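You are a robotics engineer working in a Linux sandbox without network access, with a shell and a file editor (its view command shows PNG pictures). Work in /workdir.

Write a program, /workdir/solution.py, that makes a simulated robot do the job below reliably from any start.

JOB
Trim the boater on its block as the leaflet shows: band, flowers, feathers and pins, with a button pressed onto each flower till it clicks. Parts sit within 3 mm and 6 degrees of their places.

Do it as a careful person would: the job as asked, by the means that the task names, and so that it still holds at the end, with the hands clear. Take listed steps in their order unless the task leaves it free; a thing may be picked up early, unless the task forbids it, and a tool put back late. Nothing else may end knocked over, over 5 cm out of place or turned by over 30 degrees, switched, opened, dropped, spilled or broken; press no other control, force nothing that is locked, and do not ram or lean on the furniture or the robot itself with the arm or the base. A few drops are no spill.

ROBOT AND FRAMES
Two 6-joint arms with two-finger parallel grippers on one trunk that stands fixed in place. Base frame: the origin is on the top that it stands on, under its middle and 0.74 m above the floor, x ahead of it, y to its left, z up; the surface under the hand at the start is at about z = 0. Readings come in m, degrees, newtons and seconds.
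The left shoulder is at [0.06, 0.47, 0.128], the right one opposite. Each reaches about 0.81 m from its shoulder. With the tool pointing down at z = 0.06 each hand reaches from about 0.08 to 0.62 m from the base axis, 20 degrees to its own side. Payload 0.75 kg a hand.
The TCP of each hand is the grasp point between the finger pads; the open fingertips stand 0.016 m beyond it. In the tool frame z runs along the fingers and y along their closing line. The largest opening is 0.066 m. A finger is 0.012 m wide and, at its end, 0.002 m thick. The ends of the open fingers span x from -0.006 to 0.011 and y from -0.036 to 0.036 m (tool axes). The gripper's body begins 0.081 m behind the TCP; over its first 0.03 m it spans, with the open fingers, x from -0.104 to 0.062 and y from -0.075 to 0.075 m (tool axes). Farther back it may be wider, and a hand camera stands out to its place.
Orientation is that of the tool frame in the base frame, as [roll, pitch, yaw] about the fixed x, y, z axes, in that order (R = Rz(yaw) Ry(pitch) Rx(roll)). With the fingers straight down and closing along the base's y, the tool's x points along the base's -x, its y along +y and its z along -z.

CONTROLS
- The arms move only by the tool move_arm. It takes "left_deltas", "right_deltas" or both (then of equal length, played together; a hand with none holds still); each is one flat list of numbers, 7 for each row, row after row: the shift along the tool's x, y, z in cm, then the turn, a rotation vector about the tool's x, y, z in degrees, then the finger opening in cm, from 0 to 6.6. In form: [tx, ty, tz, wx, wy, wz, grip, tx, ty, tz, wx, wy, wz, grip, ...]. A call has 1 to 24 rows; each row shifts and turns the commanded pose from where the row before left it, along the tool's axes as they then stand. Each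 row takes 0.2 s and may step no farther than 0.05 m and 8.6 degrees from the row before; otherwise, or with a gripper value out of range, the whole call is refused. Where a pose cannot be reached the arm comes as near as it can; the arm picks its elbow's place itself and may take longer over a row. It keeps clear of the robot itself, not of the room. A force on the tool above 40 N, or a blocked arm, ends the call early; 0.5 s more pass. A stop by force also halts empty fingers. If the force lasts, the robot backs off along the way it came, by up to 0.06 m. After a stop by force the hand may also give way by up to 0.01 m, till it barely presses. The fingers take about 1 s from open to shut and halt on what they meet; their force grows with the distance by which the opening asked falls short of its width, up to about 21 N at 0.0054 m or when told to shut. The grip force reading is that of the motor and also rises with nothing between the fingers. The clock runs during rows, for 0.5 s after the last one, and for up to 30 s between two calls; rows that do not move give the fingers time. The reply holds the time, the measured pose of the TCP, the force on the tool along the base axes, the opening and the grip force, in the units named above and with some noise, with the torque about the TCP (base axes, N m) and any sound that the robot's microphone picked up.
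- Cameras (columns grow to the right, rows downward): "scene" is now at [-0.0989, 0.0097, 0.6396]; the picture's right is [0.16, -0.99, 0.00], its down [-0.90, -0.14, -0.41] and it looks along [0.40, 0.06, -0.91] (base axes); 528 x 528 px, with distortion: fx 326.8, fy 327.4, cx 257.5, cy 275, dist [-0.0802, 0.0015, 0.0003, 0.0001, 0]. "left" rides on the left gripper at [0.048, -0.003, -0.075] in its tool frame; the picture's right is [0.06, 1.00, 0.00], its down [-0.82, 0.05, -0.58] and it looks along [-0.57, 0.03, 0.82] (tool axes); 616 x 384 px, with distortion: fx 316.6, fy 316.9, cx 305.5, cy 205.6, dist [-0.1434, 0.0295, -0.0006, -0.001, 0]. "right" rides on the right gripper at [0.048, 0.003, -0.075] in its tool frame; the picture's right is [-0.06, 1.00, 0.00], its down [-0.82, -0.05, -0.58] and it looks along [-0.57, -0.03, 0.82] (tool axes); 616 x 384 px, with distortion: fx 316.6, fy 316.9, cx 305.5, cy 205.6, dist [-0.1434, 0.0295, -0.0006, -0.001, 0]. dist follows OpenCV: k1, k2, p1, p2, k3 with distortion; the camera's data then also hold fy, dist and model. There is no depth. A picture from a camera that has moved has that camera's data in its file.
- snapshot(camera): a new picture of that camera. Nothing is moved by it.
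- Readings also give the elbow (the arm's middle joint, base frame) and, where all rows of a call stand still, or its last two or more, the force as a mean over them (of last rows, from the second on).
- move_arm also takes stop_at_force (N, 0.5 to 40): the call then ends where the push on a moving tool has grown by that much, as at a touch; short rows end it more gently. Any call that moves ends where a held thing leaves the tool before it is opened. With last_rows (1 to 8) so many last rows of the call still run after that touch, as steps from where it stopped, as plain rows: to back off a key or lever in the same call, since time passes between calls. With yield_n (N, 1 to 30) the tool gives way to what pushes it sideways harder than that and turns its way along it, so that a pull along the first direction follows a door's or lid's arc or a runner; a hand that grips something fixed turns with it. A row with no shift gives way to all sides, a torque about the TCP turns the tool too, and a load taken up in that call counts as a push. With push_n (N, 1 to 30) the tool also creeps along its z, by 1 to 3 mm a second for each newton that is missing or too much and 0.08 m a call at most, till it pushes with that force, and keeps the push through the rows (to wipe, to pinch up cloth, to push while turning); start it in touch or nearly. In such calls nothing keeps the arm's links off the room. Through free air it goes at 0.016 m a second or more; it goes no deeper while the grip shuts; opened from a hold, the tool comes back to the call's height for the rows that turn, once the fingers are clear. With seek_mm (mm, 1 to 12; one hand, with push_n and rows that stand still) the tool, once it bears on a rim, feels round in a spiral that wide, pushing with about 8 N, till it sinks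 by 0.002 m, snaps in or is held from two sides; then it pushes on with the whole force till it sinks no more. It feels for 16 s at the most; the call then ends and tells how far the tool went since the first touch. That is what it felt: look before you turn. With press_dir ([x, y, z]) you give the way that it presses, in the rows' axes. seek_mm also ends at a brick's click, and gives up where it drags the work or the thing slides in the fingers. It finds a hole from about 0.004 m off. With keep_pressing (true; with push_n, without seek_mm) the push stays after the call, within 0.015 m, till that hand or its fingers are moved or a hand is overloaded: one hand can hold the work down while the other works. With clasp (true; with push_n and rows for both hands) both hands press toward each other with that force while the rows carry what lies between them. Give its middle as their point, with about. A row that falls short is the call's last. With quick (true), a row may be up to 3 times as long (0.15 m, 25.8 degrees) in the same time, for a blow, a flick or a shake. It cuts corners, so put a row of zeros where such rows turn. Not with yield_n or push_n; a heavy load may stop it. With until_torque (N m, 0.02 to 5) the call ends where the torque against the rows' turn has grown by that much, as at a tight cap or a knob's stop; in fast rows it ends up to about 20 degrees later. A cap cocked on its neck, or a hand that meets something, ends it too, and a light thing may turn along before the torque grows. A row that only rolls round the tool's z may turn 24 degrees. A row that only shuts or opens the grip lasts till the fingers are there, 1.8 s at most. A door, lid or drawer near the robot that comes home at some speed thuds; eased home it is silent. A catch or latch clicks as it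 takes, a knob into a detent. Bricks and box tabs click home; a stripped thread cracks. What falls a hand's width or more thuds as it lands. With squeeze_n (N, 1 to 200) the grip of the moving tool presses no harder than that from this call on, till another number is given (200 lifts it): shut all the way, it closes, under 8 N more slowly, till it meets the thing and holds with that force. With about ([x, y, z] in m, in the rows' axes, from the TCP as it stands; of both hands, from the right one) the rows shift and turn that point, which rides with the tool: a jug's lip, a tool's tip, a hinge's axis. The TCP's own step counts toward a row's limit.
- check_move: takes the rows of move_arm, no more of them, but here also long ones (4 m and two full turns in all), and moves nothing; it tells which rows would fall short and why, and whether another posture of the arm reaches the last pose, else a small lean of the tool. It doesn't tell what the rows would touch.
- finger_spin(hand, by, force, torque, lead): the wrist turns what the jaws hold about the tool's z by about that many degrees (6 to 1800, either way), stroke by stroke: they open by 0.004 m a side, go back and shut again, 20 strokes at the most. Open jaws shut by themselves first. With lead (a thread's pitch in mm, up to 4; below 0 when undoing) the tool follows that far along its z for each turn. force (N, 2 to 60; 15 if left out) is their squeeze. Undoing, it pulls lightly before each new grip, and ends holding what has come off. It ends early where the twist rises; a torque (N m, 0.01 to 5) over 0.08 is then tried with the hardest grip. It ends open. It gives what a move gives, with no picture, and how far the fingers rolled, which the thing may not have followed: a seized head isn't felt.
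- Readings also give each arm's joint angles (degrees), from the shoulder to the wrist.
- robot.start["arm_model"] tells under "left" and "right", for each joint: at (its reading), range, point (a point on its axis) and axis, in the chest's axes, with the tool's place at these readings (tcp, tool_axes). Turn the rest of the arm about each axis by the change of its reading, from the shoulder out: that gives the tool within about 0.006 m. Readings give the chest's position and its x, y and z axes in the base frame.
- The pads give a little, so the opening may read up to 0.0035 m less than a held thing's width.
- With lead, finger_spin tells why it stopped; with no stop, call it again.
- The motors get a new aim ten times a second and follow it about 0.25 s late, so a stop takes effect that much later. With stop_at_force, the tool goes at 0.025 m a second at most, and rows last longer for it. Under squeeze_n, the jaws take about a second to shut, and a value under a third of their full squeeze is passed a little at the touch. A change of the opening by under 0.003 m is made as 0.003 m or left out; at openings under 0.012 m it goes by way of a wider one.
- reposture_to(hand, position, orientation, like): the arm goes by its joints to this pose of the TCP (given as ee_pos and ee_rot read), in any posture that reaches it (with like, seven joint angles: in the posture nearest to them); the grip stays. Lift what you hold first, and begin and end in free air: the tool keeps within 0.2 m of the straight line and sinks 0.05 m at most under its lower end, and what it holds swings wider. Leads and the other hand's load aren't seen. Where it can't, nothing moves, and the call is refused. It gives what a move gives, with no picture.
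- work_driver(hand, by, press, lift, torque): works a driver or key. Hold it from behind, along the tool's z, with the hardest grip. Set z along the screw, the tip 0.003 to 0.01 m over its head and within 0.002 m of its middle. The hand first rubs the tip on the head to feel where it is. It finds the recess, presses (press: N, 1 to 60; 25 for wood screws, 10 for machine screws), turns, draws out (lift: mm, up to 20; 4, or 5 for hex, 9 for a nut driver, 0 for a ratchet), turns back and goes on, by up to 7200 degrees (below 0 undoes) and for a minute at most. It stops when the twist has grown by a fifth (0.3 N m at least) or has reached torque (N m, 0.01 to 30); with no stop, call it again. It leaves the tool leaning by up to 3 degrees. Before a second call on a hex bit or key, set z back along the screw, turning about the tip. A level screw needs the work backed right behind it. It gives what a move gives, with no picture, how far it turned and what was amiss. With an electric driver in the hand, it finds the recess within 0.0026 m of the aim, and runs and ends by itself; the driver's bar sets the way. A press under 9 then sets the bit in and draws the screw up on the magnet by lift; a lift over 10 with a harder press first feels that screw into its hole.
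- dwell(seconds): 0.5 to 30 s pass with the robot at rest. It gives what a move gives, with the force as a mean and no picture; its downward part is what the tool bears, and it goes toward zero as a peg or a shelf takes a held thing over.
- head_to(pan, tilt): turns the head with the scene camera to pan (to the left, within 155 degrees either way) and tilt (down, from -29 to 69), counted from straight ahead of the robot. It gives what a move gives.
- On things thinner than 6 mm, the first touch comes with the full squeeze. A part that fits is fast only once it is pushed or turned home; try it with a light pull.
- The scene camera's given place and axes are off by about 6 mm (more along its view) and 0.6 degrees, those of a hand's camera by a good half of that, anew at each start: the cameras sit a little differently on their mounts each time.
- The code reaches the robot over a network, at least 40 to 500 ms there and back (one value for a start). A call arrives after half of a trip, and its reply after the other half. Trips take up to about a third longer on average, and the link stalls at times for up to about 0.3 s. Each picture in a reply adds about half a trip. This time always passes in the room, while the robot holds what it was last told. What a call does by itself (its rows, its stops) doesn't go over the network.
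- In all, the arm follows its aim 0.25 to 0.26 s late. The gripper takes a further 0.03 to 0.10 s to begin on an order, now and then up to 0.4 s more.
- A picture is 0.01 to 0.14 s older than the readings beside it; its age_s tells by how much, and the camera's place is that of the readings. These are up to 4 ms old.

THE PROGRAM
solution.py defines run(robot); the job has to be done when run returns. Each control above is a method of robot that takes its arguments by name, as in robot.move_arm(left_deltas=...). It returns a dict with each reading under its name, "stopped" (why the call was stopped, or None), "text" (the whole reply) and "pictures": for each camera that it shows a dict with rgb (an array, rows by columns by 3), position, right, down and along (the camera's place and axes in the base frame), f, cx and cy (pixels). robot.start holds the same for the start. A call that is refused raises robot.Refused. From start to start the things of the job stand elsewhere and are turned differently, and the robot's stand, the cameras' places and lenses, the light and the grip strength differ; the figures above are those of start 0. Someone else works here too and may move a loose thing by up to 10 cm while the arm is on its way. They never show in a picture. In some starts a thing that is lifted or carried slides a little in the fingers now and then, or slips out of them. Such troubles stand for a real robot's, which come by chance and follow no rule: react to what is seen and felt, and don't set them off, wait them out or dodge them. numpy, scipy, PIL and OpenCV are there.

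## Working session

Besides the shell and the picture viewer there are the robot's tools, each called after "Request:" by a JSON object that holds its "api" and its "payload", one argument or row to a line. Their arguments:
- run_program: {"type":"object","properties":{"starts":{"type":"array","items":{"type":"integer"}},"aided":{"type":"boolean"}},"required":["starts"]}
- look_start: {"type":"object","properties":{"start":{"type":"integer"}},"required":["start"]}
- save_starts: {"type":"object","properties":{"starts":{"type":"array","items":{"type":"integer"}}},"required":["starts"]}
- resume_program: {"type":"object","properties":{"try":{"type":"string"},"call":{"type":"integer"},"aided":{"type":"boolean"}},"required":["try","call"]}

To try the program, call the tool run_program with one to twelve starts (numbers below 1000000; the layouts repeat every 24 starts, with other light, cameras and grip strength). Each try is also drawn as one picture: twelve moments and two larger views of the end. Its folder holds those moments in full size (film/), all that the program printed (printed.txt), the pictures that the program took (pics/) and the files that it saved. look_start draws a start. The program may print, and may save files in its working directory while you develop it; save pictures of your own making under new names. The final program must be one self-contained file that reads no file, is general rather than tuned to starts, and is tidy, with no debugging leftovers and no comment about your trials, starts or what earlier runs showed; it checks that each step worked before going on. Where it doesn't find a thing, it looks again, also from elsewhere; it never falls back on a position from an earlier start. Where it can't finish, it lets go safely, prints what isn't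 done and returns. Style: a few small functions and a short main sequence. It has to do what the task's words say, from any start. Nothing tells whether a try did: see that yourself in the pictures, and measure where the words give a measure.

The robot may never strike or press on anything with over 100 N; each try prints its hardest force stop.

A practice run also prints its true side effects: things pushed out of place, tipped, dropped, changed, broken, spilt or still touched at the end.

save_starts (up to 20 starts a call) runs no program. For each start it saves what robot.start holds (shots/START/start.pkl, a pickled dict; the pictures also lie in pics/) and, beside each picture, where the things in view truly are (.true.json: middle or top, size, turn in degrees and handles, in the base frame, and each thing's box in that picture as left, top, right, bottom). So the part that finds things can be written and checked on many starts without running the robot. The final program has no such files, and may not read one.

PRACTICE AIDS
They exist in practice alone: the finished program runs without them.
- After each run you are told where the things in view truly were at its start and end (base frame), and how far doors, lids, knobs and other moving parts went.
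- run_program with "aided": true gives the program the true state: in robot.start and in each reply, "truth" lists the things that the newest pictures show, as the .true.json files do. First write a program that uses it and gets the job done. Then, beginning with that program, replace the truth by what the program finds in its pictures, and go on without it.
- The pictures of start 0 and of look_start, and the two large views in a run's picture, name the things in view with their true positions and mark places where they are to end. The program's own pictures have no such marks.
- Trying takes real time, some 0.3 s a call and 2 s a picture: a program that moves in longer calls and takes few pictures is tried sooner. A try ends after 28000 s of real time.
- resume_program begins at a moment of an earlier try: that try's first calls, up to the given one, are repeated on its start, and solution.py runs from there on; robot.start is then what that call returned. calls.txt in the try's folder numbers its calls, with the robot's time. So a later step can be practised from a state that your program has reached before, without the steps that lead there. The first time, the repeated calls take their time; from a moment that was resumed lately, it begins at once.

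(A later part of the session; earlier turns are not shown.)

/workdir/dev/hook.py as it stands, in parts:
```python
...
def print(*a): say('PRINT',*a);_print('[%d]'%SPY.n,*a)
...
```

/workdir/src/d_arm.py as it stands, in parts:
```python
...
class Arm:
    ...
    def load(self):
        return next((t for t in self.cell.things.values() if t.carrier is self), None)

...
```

```bash
cd /workdir; cat dev/lg.sh; grep -n "" runs/042_start307/log.txt | grep -v descend | cut -c1-190 | sed -n 1,140p
```

```text
#!/bin/bash
# run from to [width]
awk -F'[][]' -v a=$2 -v b=$3 '$2>=a&&$2<=b' /workdir/runs/$1/log.txt | sed -E 's/ 0\.[0-4][0-9]\(0\.0\)/ ./g; s/ +/ /g; s/\[ /[/g; s/flower.s //' | cut -c1-${4:-190}
1:[5] survey hath(340,26) holh(428,322) eas0(670,321) eas1(485,-154) eas2(498,-642) banb(267,405) redf(45,-113) yelf(431,-124) pinf(104,-248) bluf(284,-169) redb(190,20) yelb(338,-284) pinb(
2:[12] calibrated right ['0.96 0.82', '0.98 1.00', '0.95 1.00'] [ 0.9  0.3 -0.1 -1.3  0.3 -0.5  4.4  4.2 -0.7 -3.9  0.7  7.3  0.1 -0.2  0.2]
3:[19] calibrated left ['1.00 1.00', '0.97 1.00', '0.99 1.00'] [ 0.9  0.  -0.  -0.8  1.7  1.4  0.1  3.6 -0.5 -0.5 -1.9 -3.7 -0.4  0.2 -0.1]
4:[21] survey hath(339,26) holh(425,320) eas0(669,321) eas1(483,-154) eas2(496,-641) banb(266,405) redf(43,-113) yelf(430,-124) pinf(102,-248) bluf(282,-169) redb(189,20) yelb(336,-284) pinb
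5:[21] GRIP band left 13 9.2
6:[23]    first l 0.00(0.0) 0.98(2.0) band [267.8 404.7  -0. ] yaw -69.3 tilt 0.1
7:[23] GRIP band left 13 8.9
8:[25]    glance l 0.00(0.0) 0.97(0.2) band [267.6 404.6  -0. ] yaw -69.4 tilt 0.1
10:[30]  closed 1.8 [-0.2 -0.4  0.5 -0.4 -0.1 -0.5]
11:[33]    hold l 0.00(0.0) 0.91(3.4) band [270.4 404.4  70.1] yaw -67.3 tilt 1.1 | in hand [ 1.7  2.3 -0.5 -0.4  0.7  1.7] w1.8
12:[33]  relay [ 97.5 132.    0. ]
13:[35]    hold l 1.00(1.4) 0.98(2.1) band [ 99.4 132.   31.3] yaw -179.8 tilt 0.4 | in hand [ 2.   3.  -1.3  0.6  0.5  2. ] w1.8
15:[39]    hold l 1.00(0.4) 0.95(1.4) band [ 97.8 131.8  11.6] yaw -180.0 tilt 0.3 | in hand [ 2.   3.1 -1.4  0.7  0.5  2.1] w1.8
17:[42]    hold l 1.00(0.3) 0.87(6.1) band [ 95.1 130.2  10.2] yaw -179.2 tilt 5.2 | in hand [ 4.4  4.8  3.6  2.8 -4.4  2.9] w1.8
19:[49]    hold l 1.00(0.2) 0.95(3.3) band [ 96.5 131.5   0.7] yaw 179.7 tilt 5.0 | in hand [ 4.8  5.3  0.6  3.7 -4.3  2.8] w1.8
20:[54]    rest 1.00(0.3) 0.85(2.1) band [ 98.  132.5  -0.4] yaw 180.0 tilt 0.3 off 
21:[54]  let go hat band
22:[54] GRIP band left 2 1.8
23:[56]    first l 1.00(0.1) 1.00(0.8) band [ 98.4 132.7  -0.3] yaw 179.6 tilt 0.3
24:[56] GRIP band left 2 1.6
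25:[58]    glance l 0.98(0.3) 0.97(0.3) band [ 98.5 132.7  -0.2] yaw 179.6 tilt 0.2
27:[63]  closed 48.0 [-0.2 -0.  -0.4 -0.1  0.3  0. ]
28:[66]    hold l 1.00(0.3) 0.97(0.2) band [ 98.9 132.1  70.9] yaw 179.4 tilt 0.2 | in hand [-0.3  0.  -0.3 -0.   0.3 -0. ] w48.0
29:[71]    hold l 1.00(0.7) 0.95(0.3) band [339.   26.9 120.3] yaw -89.0 tilt 0.8 | in hand [-0.5  0.2 -0.4  0.1  0.4  0. ] w48.0
31:[76]    hold l 1.00(0.5) 0.93(0.2) band [337.3  25.9  99.2] yaw -89.5 tilt 0.3 | in hand [-0.5  0.1 -0.5  0.1  0.5  0. ] w48.0
33:[79]    hold l 1.00(0.3) 0.94(0.2) band [338.3  25.7  91.8] yaw -89.3 tilt 0.4 | in hand [-0.4  0.  -0.6  0.1  0.5 -0. ] w48.0
35:[88]    hold l 1.00(0.2) 0.94(0.1) band [338.8  26.1  47.7] yaw -89.1 tilt 0.3 | in hand [-0.4  0.1 -0.5  0.1  0.4 -0. ] w48.0
37:[92]    hold l 1.00(0.3) 0.92(0.4) band [338.4  25.8  33.6] yaw -89.2 tilt 0.4 | in hand [-0.4  0.1 -0.8  0.1  0.6  0. ] w48.0
39:[95]    hold l 1.00(0.2) 0.95(0.1) band [338.8  26.2  27.7] yaw -88.9 tilt 0.5 | in hand [-0.4  0.1 -0.7  0.1  0.6  0. ] w48.0
40:[100]    rest 1.00(0.6) 0.93(0.3) band [338.9  26.8  24.8] yaw -89.0 tilt 0.3 off [-0.2  0.2 -0.1 -0.1 -0.2  0.1]
41:[100]  let go hat band
42:[100] GRIP red flower right 0 8.1
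43:[104]    colour red flower red 1.00 yellow 0.00 pink 0.07 blue 0.00
44:[104]    first r 1.00(1.3) 0.00(0.0) 0.99(1.8) red flower [  44.  -112.3    0.1] yaw -13.2 tilt 0.0
45:[104] GRIP red flower right 1 7.8
46:[109]    colour red flower red 1.00 yellow 0.00 pink 0.08 blue 0.00
47:[109]    first r 0.96(0.6) 0.87(0.2) 0.92(1.0) red flower [  44.  -112.5    0.2] yaw -13.3 tilt 0.0
48:[109] GRIP red flower right 1 7.6
49:[111]    glance r 1.00(0.8) 0.96(0.2) 0.98(0.7) red flower [  44.2 -112.8    0.3] yaw -13.2 tilt 0.0
51:[117]  closed 39.4 [-0.5 -0.   0.8 -0.  -0.3  0. ]
52:[120]    hold r 1.00(0.5) 0.83(0.1) 0.93(0.7) red flower [  30.6 -126.4   69.4] yaw 47.2 tilt 0.4 | in hand [-0.4 -0.   0.5 -0.3 -0.6  0.4] w40.0
53:[120]  relay [125.  -10.5   0. ]
54:[125]    hold r 1.00(0.8) 0.00(0.0) 0.87(0.5) red flower [125.2 -13.2  33.5] yaw 90.3 tilt 0.6 | in hand [-0.3 -0.   0.4 -0.  -0.5  0.5] w40.0
56:[130]    hold r 1.00(0.2) 0.00(0.0) 0.89(0.3) red flower [125.  -10.5  11.4] yaw 90.4 tilt 0.1 | in hand [-0.3 -0.   0.5 -0.1 -0.5  0.5] w40.0
58:[134]    hold r 0.00(0.0) 0.00(0.0) 0.87(0.4) red flower [125.1 -11.    2.9] yaw 90.2 tilt 0.2 | in hand [-0.3 -0.   0.4 -0.  -0.5  0.6] w40.0
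60:[137]    hold r 0.00(0.0) 0.00(0.0) 0.88(0.3) red flower [125.1  -9.5   2. ] yaw 89.9 tilt 0.3 | in hand [-0.3 -0.   0.4  0.  -0.5  0.6] w40.0
61:[141]    rest 1.00(0.6) 0.91(0.1) 0.95(0.9) red flower [125.3 -10.4   0.6] yaw 90.4 tilt 0.3 off 
62:[141]  let go hat band
63:[141] GRIP red flower left 0 3.1
64:[146]    colour red flower red 1.00 yellow 0.00 pink 0.08 blue 0.00
65:[146]    first l 1.00(0.8) 1.00(1.1) 1.00(1.2) 1.00(0.9) red flower [124.9  -9.5   0.6] yaw 90.0 tilt 0.3
66:[146] GRIP red flower left 0 2.6
67:[148]    glance l 1.00(0.1) 0.00(0.0) 1.00(0.3) red flower [125.   -9.4   0.7] yaw 90.1 tilt 0.3
69:[154]  closed 39.2 [ 1.3  0.   2.2  0.3 -0.2  0.1]
70:[157]    hold l 1.00(0.2) 0.98(0.2) 0.97(0.5) red flower [127.   -9.4  66.6] yaw -89.5 tilt 0.2 | in hand [ 1.1  0.   1.9  0.4 -0.8  0.7] w39.2
71:[159]    hold l 0.99(1.1) 0.83(0.9) 0.97(0.4) red flower [275.1 114.4  76. ] yaw -29.2 tilt 0.4 | in hand [ 1.1  0.   1.9  0.3 -0.9  0.6] w39.2
73:[164]    hold l 1.00(0.1) 0.75(0.1) 0.97(0.4) red flower [277.5 114.8  55.4] yaw -29.2 tilt 0.6 | in hand [ 1.1  0.   1.8  0.2 -0.9  0.6] w39.2
75:[168]    hold l 1.00(0.1) 0.81(0.1) 0.97(0.4) red flower [277.1 114.3  48.3] yaw -29.2 tilt 0.4 | in hand [ 1.1  0.   1.8  0.2 -1.   0.6] w39.2
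77:[173]    hold l 0.99(0.2) 0.88(0.4) 0.97(0.3) red flower [276.1 114.4  32.6] yaw -29.1 tilt 0.7 | in hand [ 1.1  0.   1.8  0.2 -0.9  0.5] w39.2
78:[177]    rest 1.00(0.2) 0.91(0.4) 0.98(1.3) red flower [276.2 114.5  25.7] yaw 31.4 tilt 0.5 off [-0.3  0.6  0.9 -0.7  0.1  0.6]
79:[177]  let go hat band
80:[177] GRIP yellow flower right 0 3.6
81:[181]    colour yellow flower red 0.00 yellow 1.00 pink 0.00 blue 0.00
82:[181]    first r 1.00(1.3) 0.00(0.0) 0.85(0.9) 0.99(2.5) yellow flower [ 427.5 -124.     0.1] yaw 92.4 tilt 0.0
83:[181] GRIP yellow flower right 0 3.1
84:[183]    glance r 1.00(0.5) 0.00(0.0) 0.94(0.3) 0.96(0.6) yellow flower [ 427.7 -123.9    0. ] yaw 92.5 tilt 0.0
86:[188]  closed 39.2 [ 0.6  0.   0.2  0.1 -0.3 -0. ]
87:[191]    hold r 1.00(0.9) 0.00(0.0) 0.93(0.2) 0.95(0.6) yellow flower [ 427.3 -125.4   62.2] yaw 92.1 tilt 1.0 | in hand [ 0.1 -0.   0.  -0.   0.7 -0.2] w39.4
88:[195]    hold r 0.97(1.4) 0.95(0.7) 0.90(1.0) 0.91(0.3) yellow flower [241.6  57.8  71.9] yaw 151.1 tilt 1.0 | in hand [ 0.1 -0.   0.1  0.2  0.4 -0. ] w39.4
90:[200]    hold r 0.98(0.3) 0.96(0.2) 0.90(0.0) 0.89(0.3) yellow flower [242.8  59.8  54.4] yaw 150.6 tilt 1.0 | in hand [ 0.1 -0.1  0.1 -0.   0.6 -0.1] w39.2
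92:[205]    hold r 0.99(0.5) 0.92(0.1) 0.92(0.0) 0.90(0.5) yellow flower [242.8  59.5  46.8] yaw 151.1 tilt 0.6 | in hand [ 0.  -0.1  0.2  0.   0.8  0. ] w39.2
94:[210]    hold r 0.95(0.3) 0.89(1.1) 0.00(0.0) 0.94(3.9) yellow flower [242.5  60.2  34.7] yaw 149.6 tilt 5.2 | in hand [ 0.6 -0.4  1.8 -4.3  1.6 -1.1] w39.4
95:[214]    rest 0.94(0.8) 0.96(0.7) 0.92(1.4) 0.93(1.2) yellow flower [242.5  59.6  26.1] yaw 30.5 tilt 1.1 off [-0.4 -0.   1.1  0.4  0.3  0.2]
96:[214]  let go hat band
97:[214] GRIP pink flower right 0 3.0
98:[216]    colour pink flower red 0.13 yellow 0.00 pink 0.95 blue 0.00
99:[216]    first r 0.00(0.0) 0.00(0.0) 0.00(0.0) 0.00(0.0) 1.00(1.1) pink flower [ 103. -248.    0.] yaw 90.1 tilt 0.0
100:[216] GRIP pink flower right 0 2.5
101:[218]    glance r 0.00(0.0) 0.00(0.0) 0.00(0.0) 0.00(0.0) 0.95(0.3) pink flower [ 103.  -247.9   -0. ] yaw 90.1 tilt 0.0
103:[223]  closed 40.4 [ 0.  -0.   0.4 -0.   0.1  0.1]
104:[226]    hold r 0.00(0.0) 0.00(0.0) 0.00(0.0) 0.00(0.0) 0.87(1.6) pink flower [ 101.8 -246.7   71.9] yaw 150.3 tilt 1.9 | in hand [-0.6 -0.1 -0.5 -0.2 -0.9  0.2] w40.8
105:[228]    hold r 0.99(1.0) 0.89(0.2) 0.00(0.0) 0.84(0.6) 0.95(0.9) pink flower [242.4 -10.1  77.3] yaw -149.9 tilt 0.7 | in hand [-0.6 -0.1 -0.6 -0.2 -0.7  0.3] w40.8
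107:[233]    hold r 1.00(0.2) 0.92(0.2) 0.00(0.0) 1.00(0.1) 0.92(1.1) pink flower [242.9 -10.1  55.1] yaw -149.4 tilt 0.7 | in hand [-0.5 -0.1 -0.8 -0.2 -0.9  0.3] w40.8
109:[237]    hold r 0.99(0.2) 0.94(0.2) 0.00(0.0) 1.00(0.1) 0.95(1.2) pink flower [242.8 -10.   47.1] yaw -149.5 tilt 0.7 | in hand [-0.4 -0.1 -0.9  0.1 -1.2  0.3] w40.8
111:[241]    hold r 0.98(0.2) 0.93(0.1) 0.00(0.0) 0.93(0.1) 0.96(1.0) pink flower [243.3  -9.3  33.2] yaw -149.5 tilt 0.8 | in hand [-0.3 -0.1 -0.9 -0.  -1.1  0.3] w40.8
112:[245]    rest 0.95(0.3) 0.87(0.2) 0.00(0.0) 1.00(0.2) 0.98(1.3) pink flower [242.7  -9.3  25.3] yaw 31.0 tilt 0.9 off [ 0.1  0.6  1.1 -0.5  0.9  0.4]
113:[245]  let go hat band
114:[245] GRIP blue flower right 0 2.5
115:[247]    colour blue flower red 0.00 yellow 0.00 pink 0.00 blue 1.00
116:[247]    first r 0.97(0.4) 0.77(1.8) 0.00(0.0) 0.00(0.0) 0.96(1.4) 1.00(1.3) blue flower [ 281.3 -169.2    0. ] yaw -6.3 tilt 0.0
117:[247] GRIP blue flower right 0 2.3
118:[249]    glance r 1.00(0.4) 0.00(0.0) 0.00(0.0) 0.00(0.0) 0.00(0.0) 0.97(0.5) blue flower [ 281.4 -169.3    0. ] yaw -6.4 tilt 0.0
120:[255]  closed 40.8 [ 0.1  0.   1.   0.4 -0.1 -0.1]
121:[258]    hold r 0.96(0.3) 0.82(0.4) 0.00(0.0) 0.00(0.0) 0.91(0.5) 0.79(1.3) blue flower [ 282.8 -169.2   71.2] yaw 173.6 tilt 1.0 | in hand [-0.3 -0.1  1.3 -0.2  0.2 -0.3] w40.8
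122:[260]    hold r 0.98(0.3) 0.94(1.1) 0.90(0.7) 0.00(0.0) 0.95(0.8) 0.89(0.6) blue flower [276.9 -66.2  77. ] yaw -149.2 tilt 1.0 | in hand [-0.3 -0.1  1.4  0.4  1.  -0.1] w40.8
124:[264]    hold r 0.99(0.4) 0.91(0.3) 0.66(0.2) 0.00(0.0) 0.96(0.1) 0.92(0.5) blue flower [281.3 -64.3  55. ] yaw -149.0 tilt 0.7 | in hand [-0.3 -0.1  1.4  0.3  1.1 -0.1] w40.8
126:[269]    hold r 0.99(0.2) 0.86(0.1) 0.71(0.1) 0.00(0.0) 0.99(0.1) 0.91(0.5) blue flower [280.2 -64.5  47. ] yaw -149.2 tilt 0.9 | in hand [-0.3 -0.1  1.4  0.3  1.1 -0.1] w40.8
128:[273]    hold r 1.00(0.3) 0.78(1.7) 0.00(0.0) 0.00(0.0) 0.98(0.3) 0.77(0.9) blue flower [279.7 -63.   33.1] yaw -149.2 tilt 3.5 | in hand [-1.  -0.3  0.9 -1.6  3.  -0.4] w37.0
129:[277]    rest 0.58(3.9) 0.31(0.0) 0.23(0.0) 0.00(0.0) 0.32(0.0) 0.31(0.0) blue flower [276.3 -65.8  23.6] yaw 18.9 tilt 0.8 off [ -0.  -0.   0.   0.   0. -12.]
130:[277]  let go hat band
131:[282]    rest 0.99(5.1) 0.45(0.0) 0.42(0.0) 0.53(0.0) 0.66(2.3) 0.38(0.0) blue flower [275.4 -61.5  27. ] yaw 16.8 tilt 1.4 off [  0.  -0.   0.   0.  -0. -12.]
132:[287]    rest 1.00(2.6) 0.44(0.0) 0.59(1.2) 0.69(0.2) 0.89(1.1) 0.26(0.0) blue flower [276.5 -61.9  27.7] yaw 5.4 tilt 1.5 off [ -0.   0.   0.   0.  -0. -24.]
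133:[293]    rest 1.00(2.7) 0.35(0.0) 0.43(0.0) 0.00(0.0) 0.85(1.4) 0.37(0.0) blue flower [276.5 -62.   28.2] yaw 29.4 tilt 1.6 off [-0. -0.  0. -0. -0.  0.]
134:[293] PRINT the blue flower is not where it was; trying again
135:[297] survey hath(338,25) holh(423,320) eas0(667,322) eas1(482,-154) eas2(496,-640) bluf? redb(188,20) yelb(336,-284) pinb(433,-275) blub(390,-226)
136:[297]   patch 1 [298. -84.  25.]
137:[297]   trace blue flower [294.7 -83.5  25. ] yaw 29.4 tilt 1.6
138:[305]   patch 3 [306. -70.  25.]
139:[305]   recognised 0.53 [312.1 -62.9  21.8] tilt 0
140:[305] PRINT the blue flower is not where it was; trying again
141:[309] survey hath(338,25) holh(423,320) eas0(666,322) eas1(482,-154) eas2(496,-640) bluf? redb(188,19) yelb(336,-283) pinb(433,-275) blub(390,-226)
142:[309]   patch 1 None
143:[309]   trace blue flower ?
144:[311] survey hath(340,24) holh(425,318) eas0(668,320) eas1(482,-154) eas2(495,-638) bluf? redb(189,19) yelb(391,-227) pinb(434,-277) blub(338,-285)
145:[311]   patch 1 None
146:[311]   trace blue flower ?
147:[313] survey hath(340,24) holh? eas0(668,320) eas1(482,-154) eas2(495,-639) bluf? redb(190,21) yelb(391,-225) pinb(434,-273) blub(337,-282)
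148:[313]   patch 1 None
149:[313]   trace blue flower ?
150:[315] survey hath(340,24) holh(425,317) eas0(668,320) eas1(482,-154) eas2(495,-638) bluf? redb(338,-283) yelb(390,-225) pinb(434,-275) blub(190,19)
151:[315]   patch 1 None
152:[315]   trace blue flower ?
153:[318] survey hath(340,24) holh(425,317) eas0(668,320) eas1(482,-154) eas2(495,-638) bluf? redb(338,-283) yelb(390,-225) pinb(434,-275) blub(190,19)
154:[318]   patch 1 [302. -78.  25.]
155:[318]   trace blue flower [270.8 -57.4  45. ] yaw 29.4 tilt 1.6
156:[327]   patch 3 None
157:[327]   recognised 0.00 [270.8 -57.4  45. ] tilt 1
158:[327] PRINT the blue flower is not where it was; trying again
159:[331] survey hath(340,25) holh(425,318) eas0(668,320) eas1(482,-154) eas2(495,-638) bluf? redb(390,-225) yelb(338,-283) pinb(434,-275) blub(190,20)
160:[331]   patch 1 None
161:[331]   trace blue flower ?
162:[333] survey hath(340,24) holh(425,318) eas0(668,320) eas1(483,-154) eas2(495,-638) bluf? redb(391,-226) yelb(190,20) pinb(338,-283) blub(434,-275)
163:[333]   patch 1 None
164:[333]   trace blue flower ?
165:[335] survey hath(340,24) holh? eas0(668,320) eas1(482,-154) eas2(495,-638) bluf? redb(391,-225) yelb(190,21) pinb(337,-282) blub(433,-274)
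166:[335]   patch 1 None
167:[335]   trace blue flower ?
168:[337] survey hath(340,25) holh(426,318) eas0(668,320) eas1(483,-154) eas2(495,-638) bluf? redb(434,-274) yelb(190,19) pinb(391,-225) blub(337,-282)
169:[337]   patch 1 None
170:[337]   trace blue flower ?
```

View /workdir/runs/042_start307/film.png

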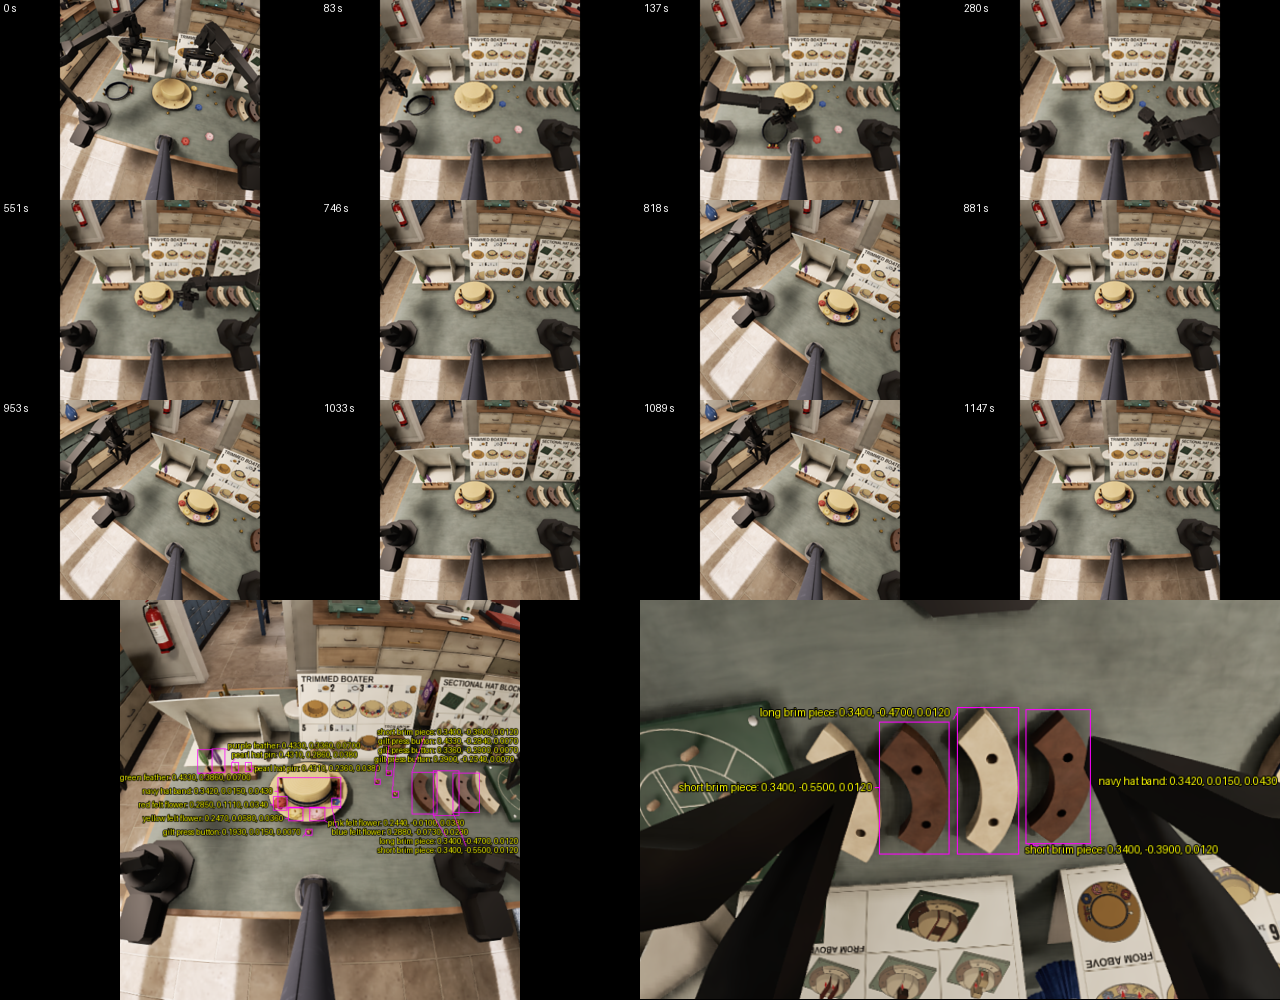

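```bash
cd /workdir && cat dev/t4.py | head -30; python3 dev/t4.py 042_start307 269,273,277,282,287,293 2; bash dev/lg.sh 042_start307 264 278; python3 - <<'P'
import pickle,numpy as np
d=pickle.load(open('/workdir/runs/042_start307/dump.pk','rb'))
for n,name,kw,o in d['log']:
    if 266<=n<=277: print(n,name,o.get('time'),o.get('right_ee_pos'),o.get('right_ee_rot'),o.get('right_wrist_force'),o.get('right_gripper_width'),o.get('heard'),{k:v for k,v in kw.items() if 'deltas' not in k},len(kw.get('right_deltas',[]))//7)
P
```

```text
exec(open('/workdir/dev/lib.py').read())
def rundir(a): return sorted(glob.glob(f'/workdir/runs/*{a}'))[-1]
def getdump(run): return pickle.load(open(run+'/dump.pk','rb'))
def shot_view(s):
    pic=dict(rgb=cv2.imdecode(s['jpg'],1),f=s['focus'][0],fy=s['focus'][1],cx=s['middle'][0],cy=s['middle'][1],dist=s['dist'])
    return View(s['side'],pic,lambda:s['cam'],s['covers'])
def shots(run,ns,out='pics/a.png',cols=3,crop=None,k=1,marks=True):
    D=getdump(run);ims=[]
    for s in D['shots']:
        if s['n'] not in ns: continue
        v=shot_view(s);im=big(v,k)
        for f in s['fits'] if marks else []: overlay(im,v,[Layer(*l) for l in f['shape']],v.pose()@f['after'],k,.8)
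        if crop: im=im[crop[1]*k:crop[3]*k,crop[0]*k:crop[2]*k].copy()
        cv2.putText(im,str(s['n'])+' '+' '.join('%.2f'%f['share'] for f in s['fits']),(3,14),0,.5,(0,255,255),1);ims.append(im)
    mont(ims,out,cols)
if __name__=='__main__':
    run=rundir(sys.argv[1]);ns=[int(x) for x in sys.argv[2].split(',')]
    shots(run,ns,cols=int(sys.argv[3]) if len(sys.argv)>3 else 3,crop=eval(sys.argv[4]) if len(sys.argv)>4 else None,k=int(sys.argv[5]) if len(sys.argv)>5 else 1,marks=len(sys.argv)<7)
[264] hold r 0.99(0.4) 0.91(0.3) 0.66(0.2) . 0.96(0.1) 0.92(0.5) blue flower [281.3 -64.3 55. ] yaw -149.0 tilt 0.7 | in hand [-0.3 -0.1 1.4 0.3 1.1 -0.1] w40.8
[268] descend left -0.2 [0.1 0.7 0.1 0.1 -0.1 0.3] [0.5, 0.9, 1.4]
[269] hold r 0.99(0.2) 0.86(0.1) 0.71(0.1) . 0.99(0.1) 0.91(0.5) blue flower [280.2 -64.5 47. ] yaw -149.2 tilt 0.9 | in hand [-0.3 -0.1 1.4 0.3 1.1 -0.1] w40.8
[272] descend left 0.5 [-0.1 -0.4 -0.5 0.5 -0.1 -0.2] [-1.9, -3.1, 0.5]
[273] hold r 1.00(0.3) 0.78(1.7) . . 0.98(0.3) 0.77(0.9) blue flower [279.7 -63. 33.1] yaw -149.2 tilt 3.5 | in hand [-1. -0.3 0.9 -1.6 3. -0.4] w37.0
[277] rest 0.58(3.9) . . . . . blue flower [276.3 -65.8 23.6] yaw 18.9 tilt 0.8 off [-0. -0. 0. 0. 0. -12.]
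[277] let go hat band
266 move_arm 578.4 [0.2768, -0.0696, 0.0687] [-177.4, 2.0, 29.0] [-0.4, 0.7, 3.0] 0.0408 None {} 4
267 move_arm 580.0 [0.2769, -0.0699, 0.0668] [-177.3, 1.9, 29.5] [2.7, 2.8, 1.6] 0.0408 None {} 3
268 move_arm 581.6 [0.2778, -0.0705, 0.0668] [-177.6, 1.7, 28.8] [0.5, 0.9, 1.4] 0.0408 None {} 3
269 snapshot None None None None None None {'camera': 'right'} 0
270 move_arm 585.4 [0.2778, -0.0699, 0.0632] [-177.4, 1.7, 28.8] [0.7, 1.6, 4.4] 0.0408 None {} 5
271 move_arm 587.7 [0.2773, -0.0693, 0.0557] [-177.3, 1.9, 29.1] [1.5, 3.2, 3.1] 0.0364 None {} 4
272 move_arm 589.5 [0.277, -0.0697, 0.0532] [-177.2, 1.7, 29.2] [-1.9, -3.1, 0.5] 0.037 None {} 4
273 snapshot None None None None None None {'camera': 'right'} 0
274 move_arm 593.5 [0.2756, -0.0712, 0.0518] [-177.7, 2.4, 29.1] [-0.5, -0.1, 4.7] 0.0492 None {} 5
275 move_arm 595.1 [0.2756, -0.0723, 0.0601] [-178.1, 3.0, 29.2] [-0.1, 1.6, -5.8] 0.049 None {} 3
276 move_arm 597.4 [0.278, -0.0719, 0.1096] [-178.1, 3.2, 29.4] [0.2, 1.5, -5.8] 0.049 None {} 6
277 snapshot None None None None None None {'camera': 'right'} 0
```

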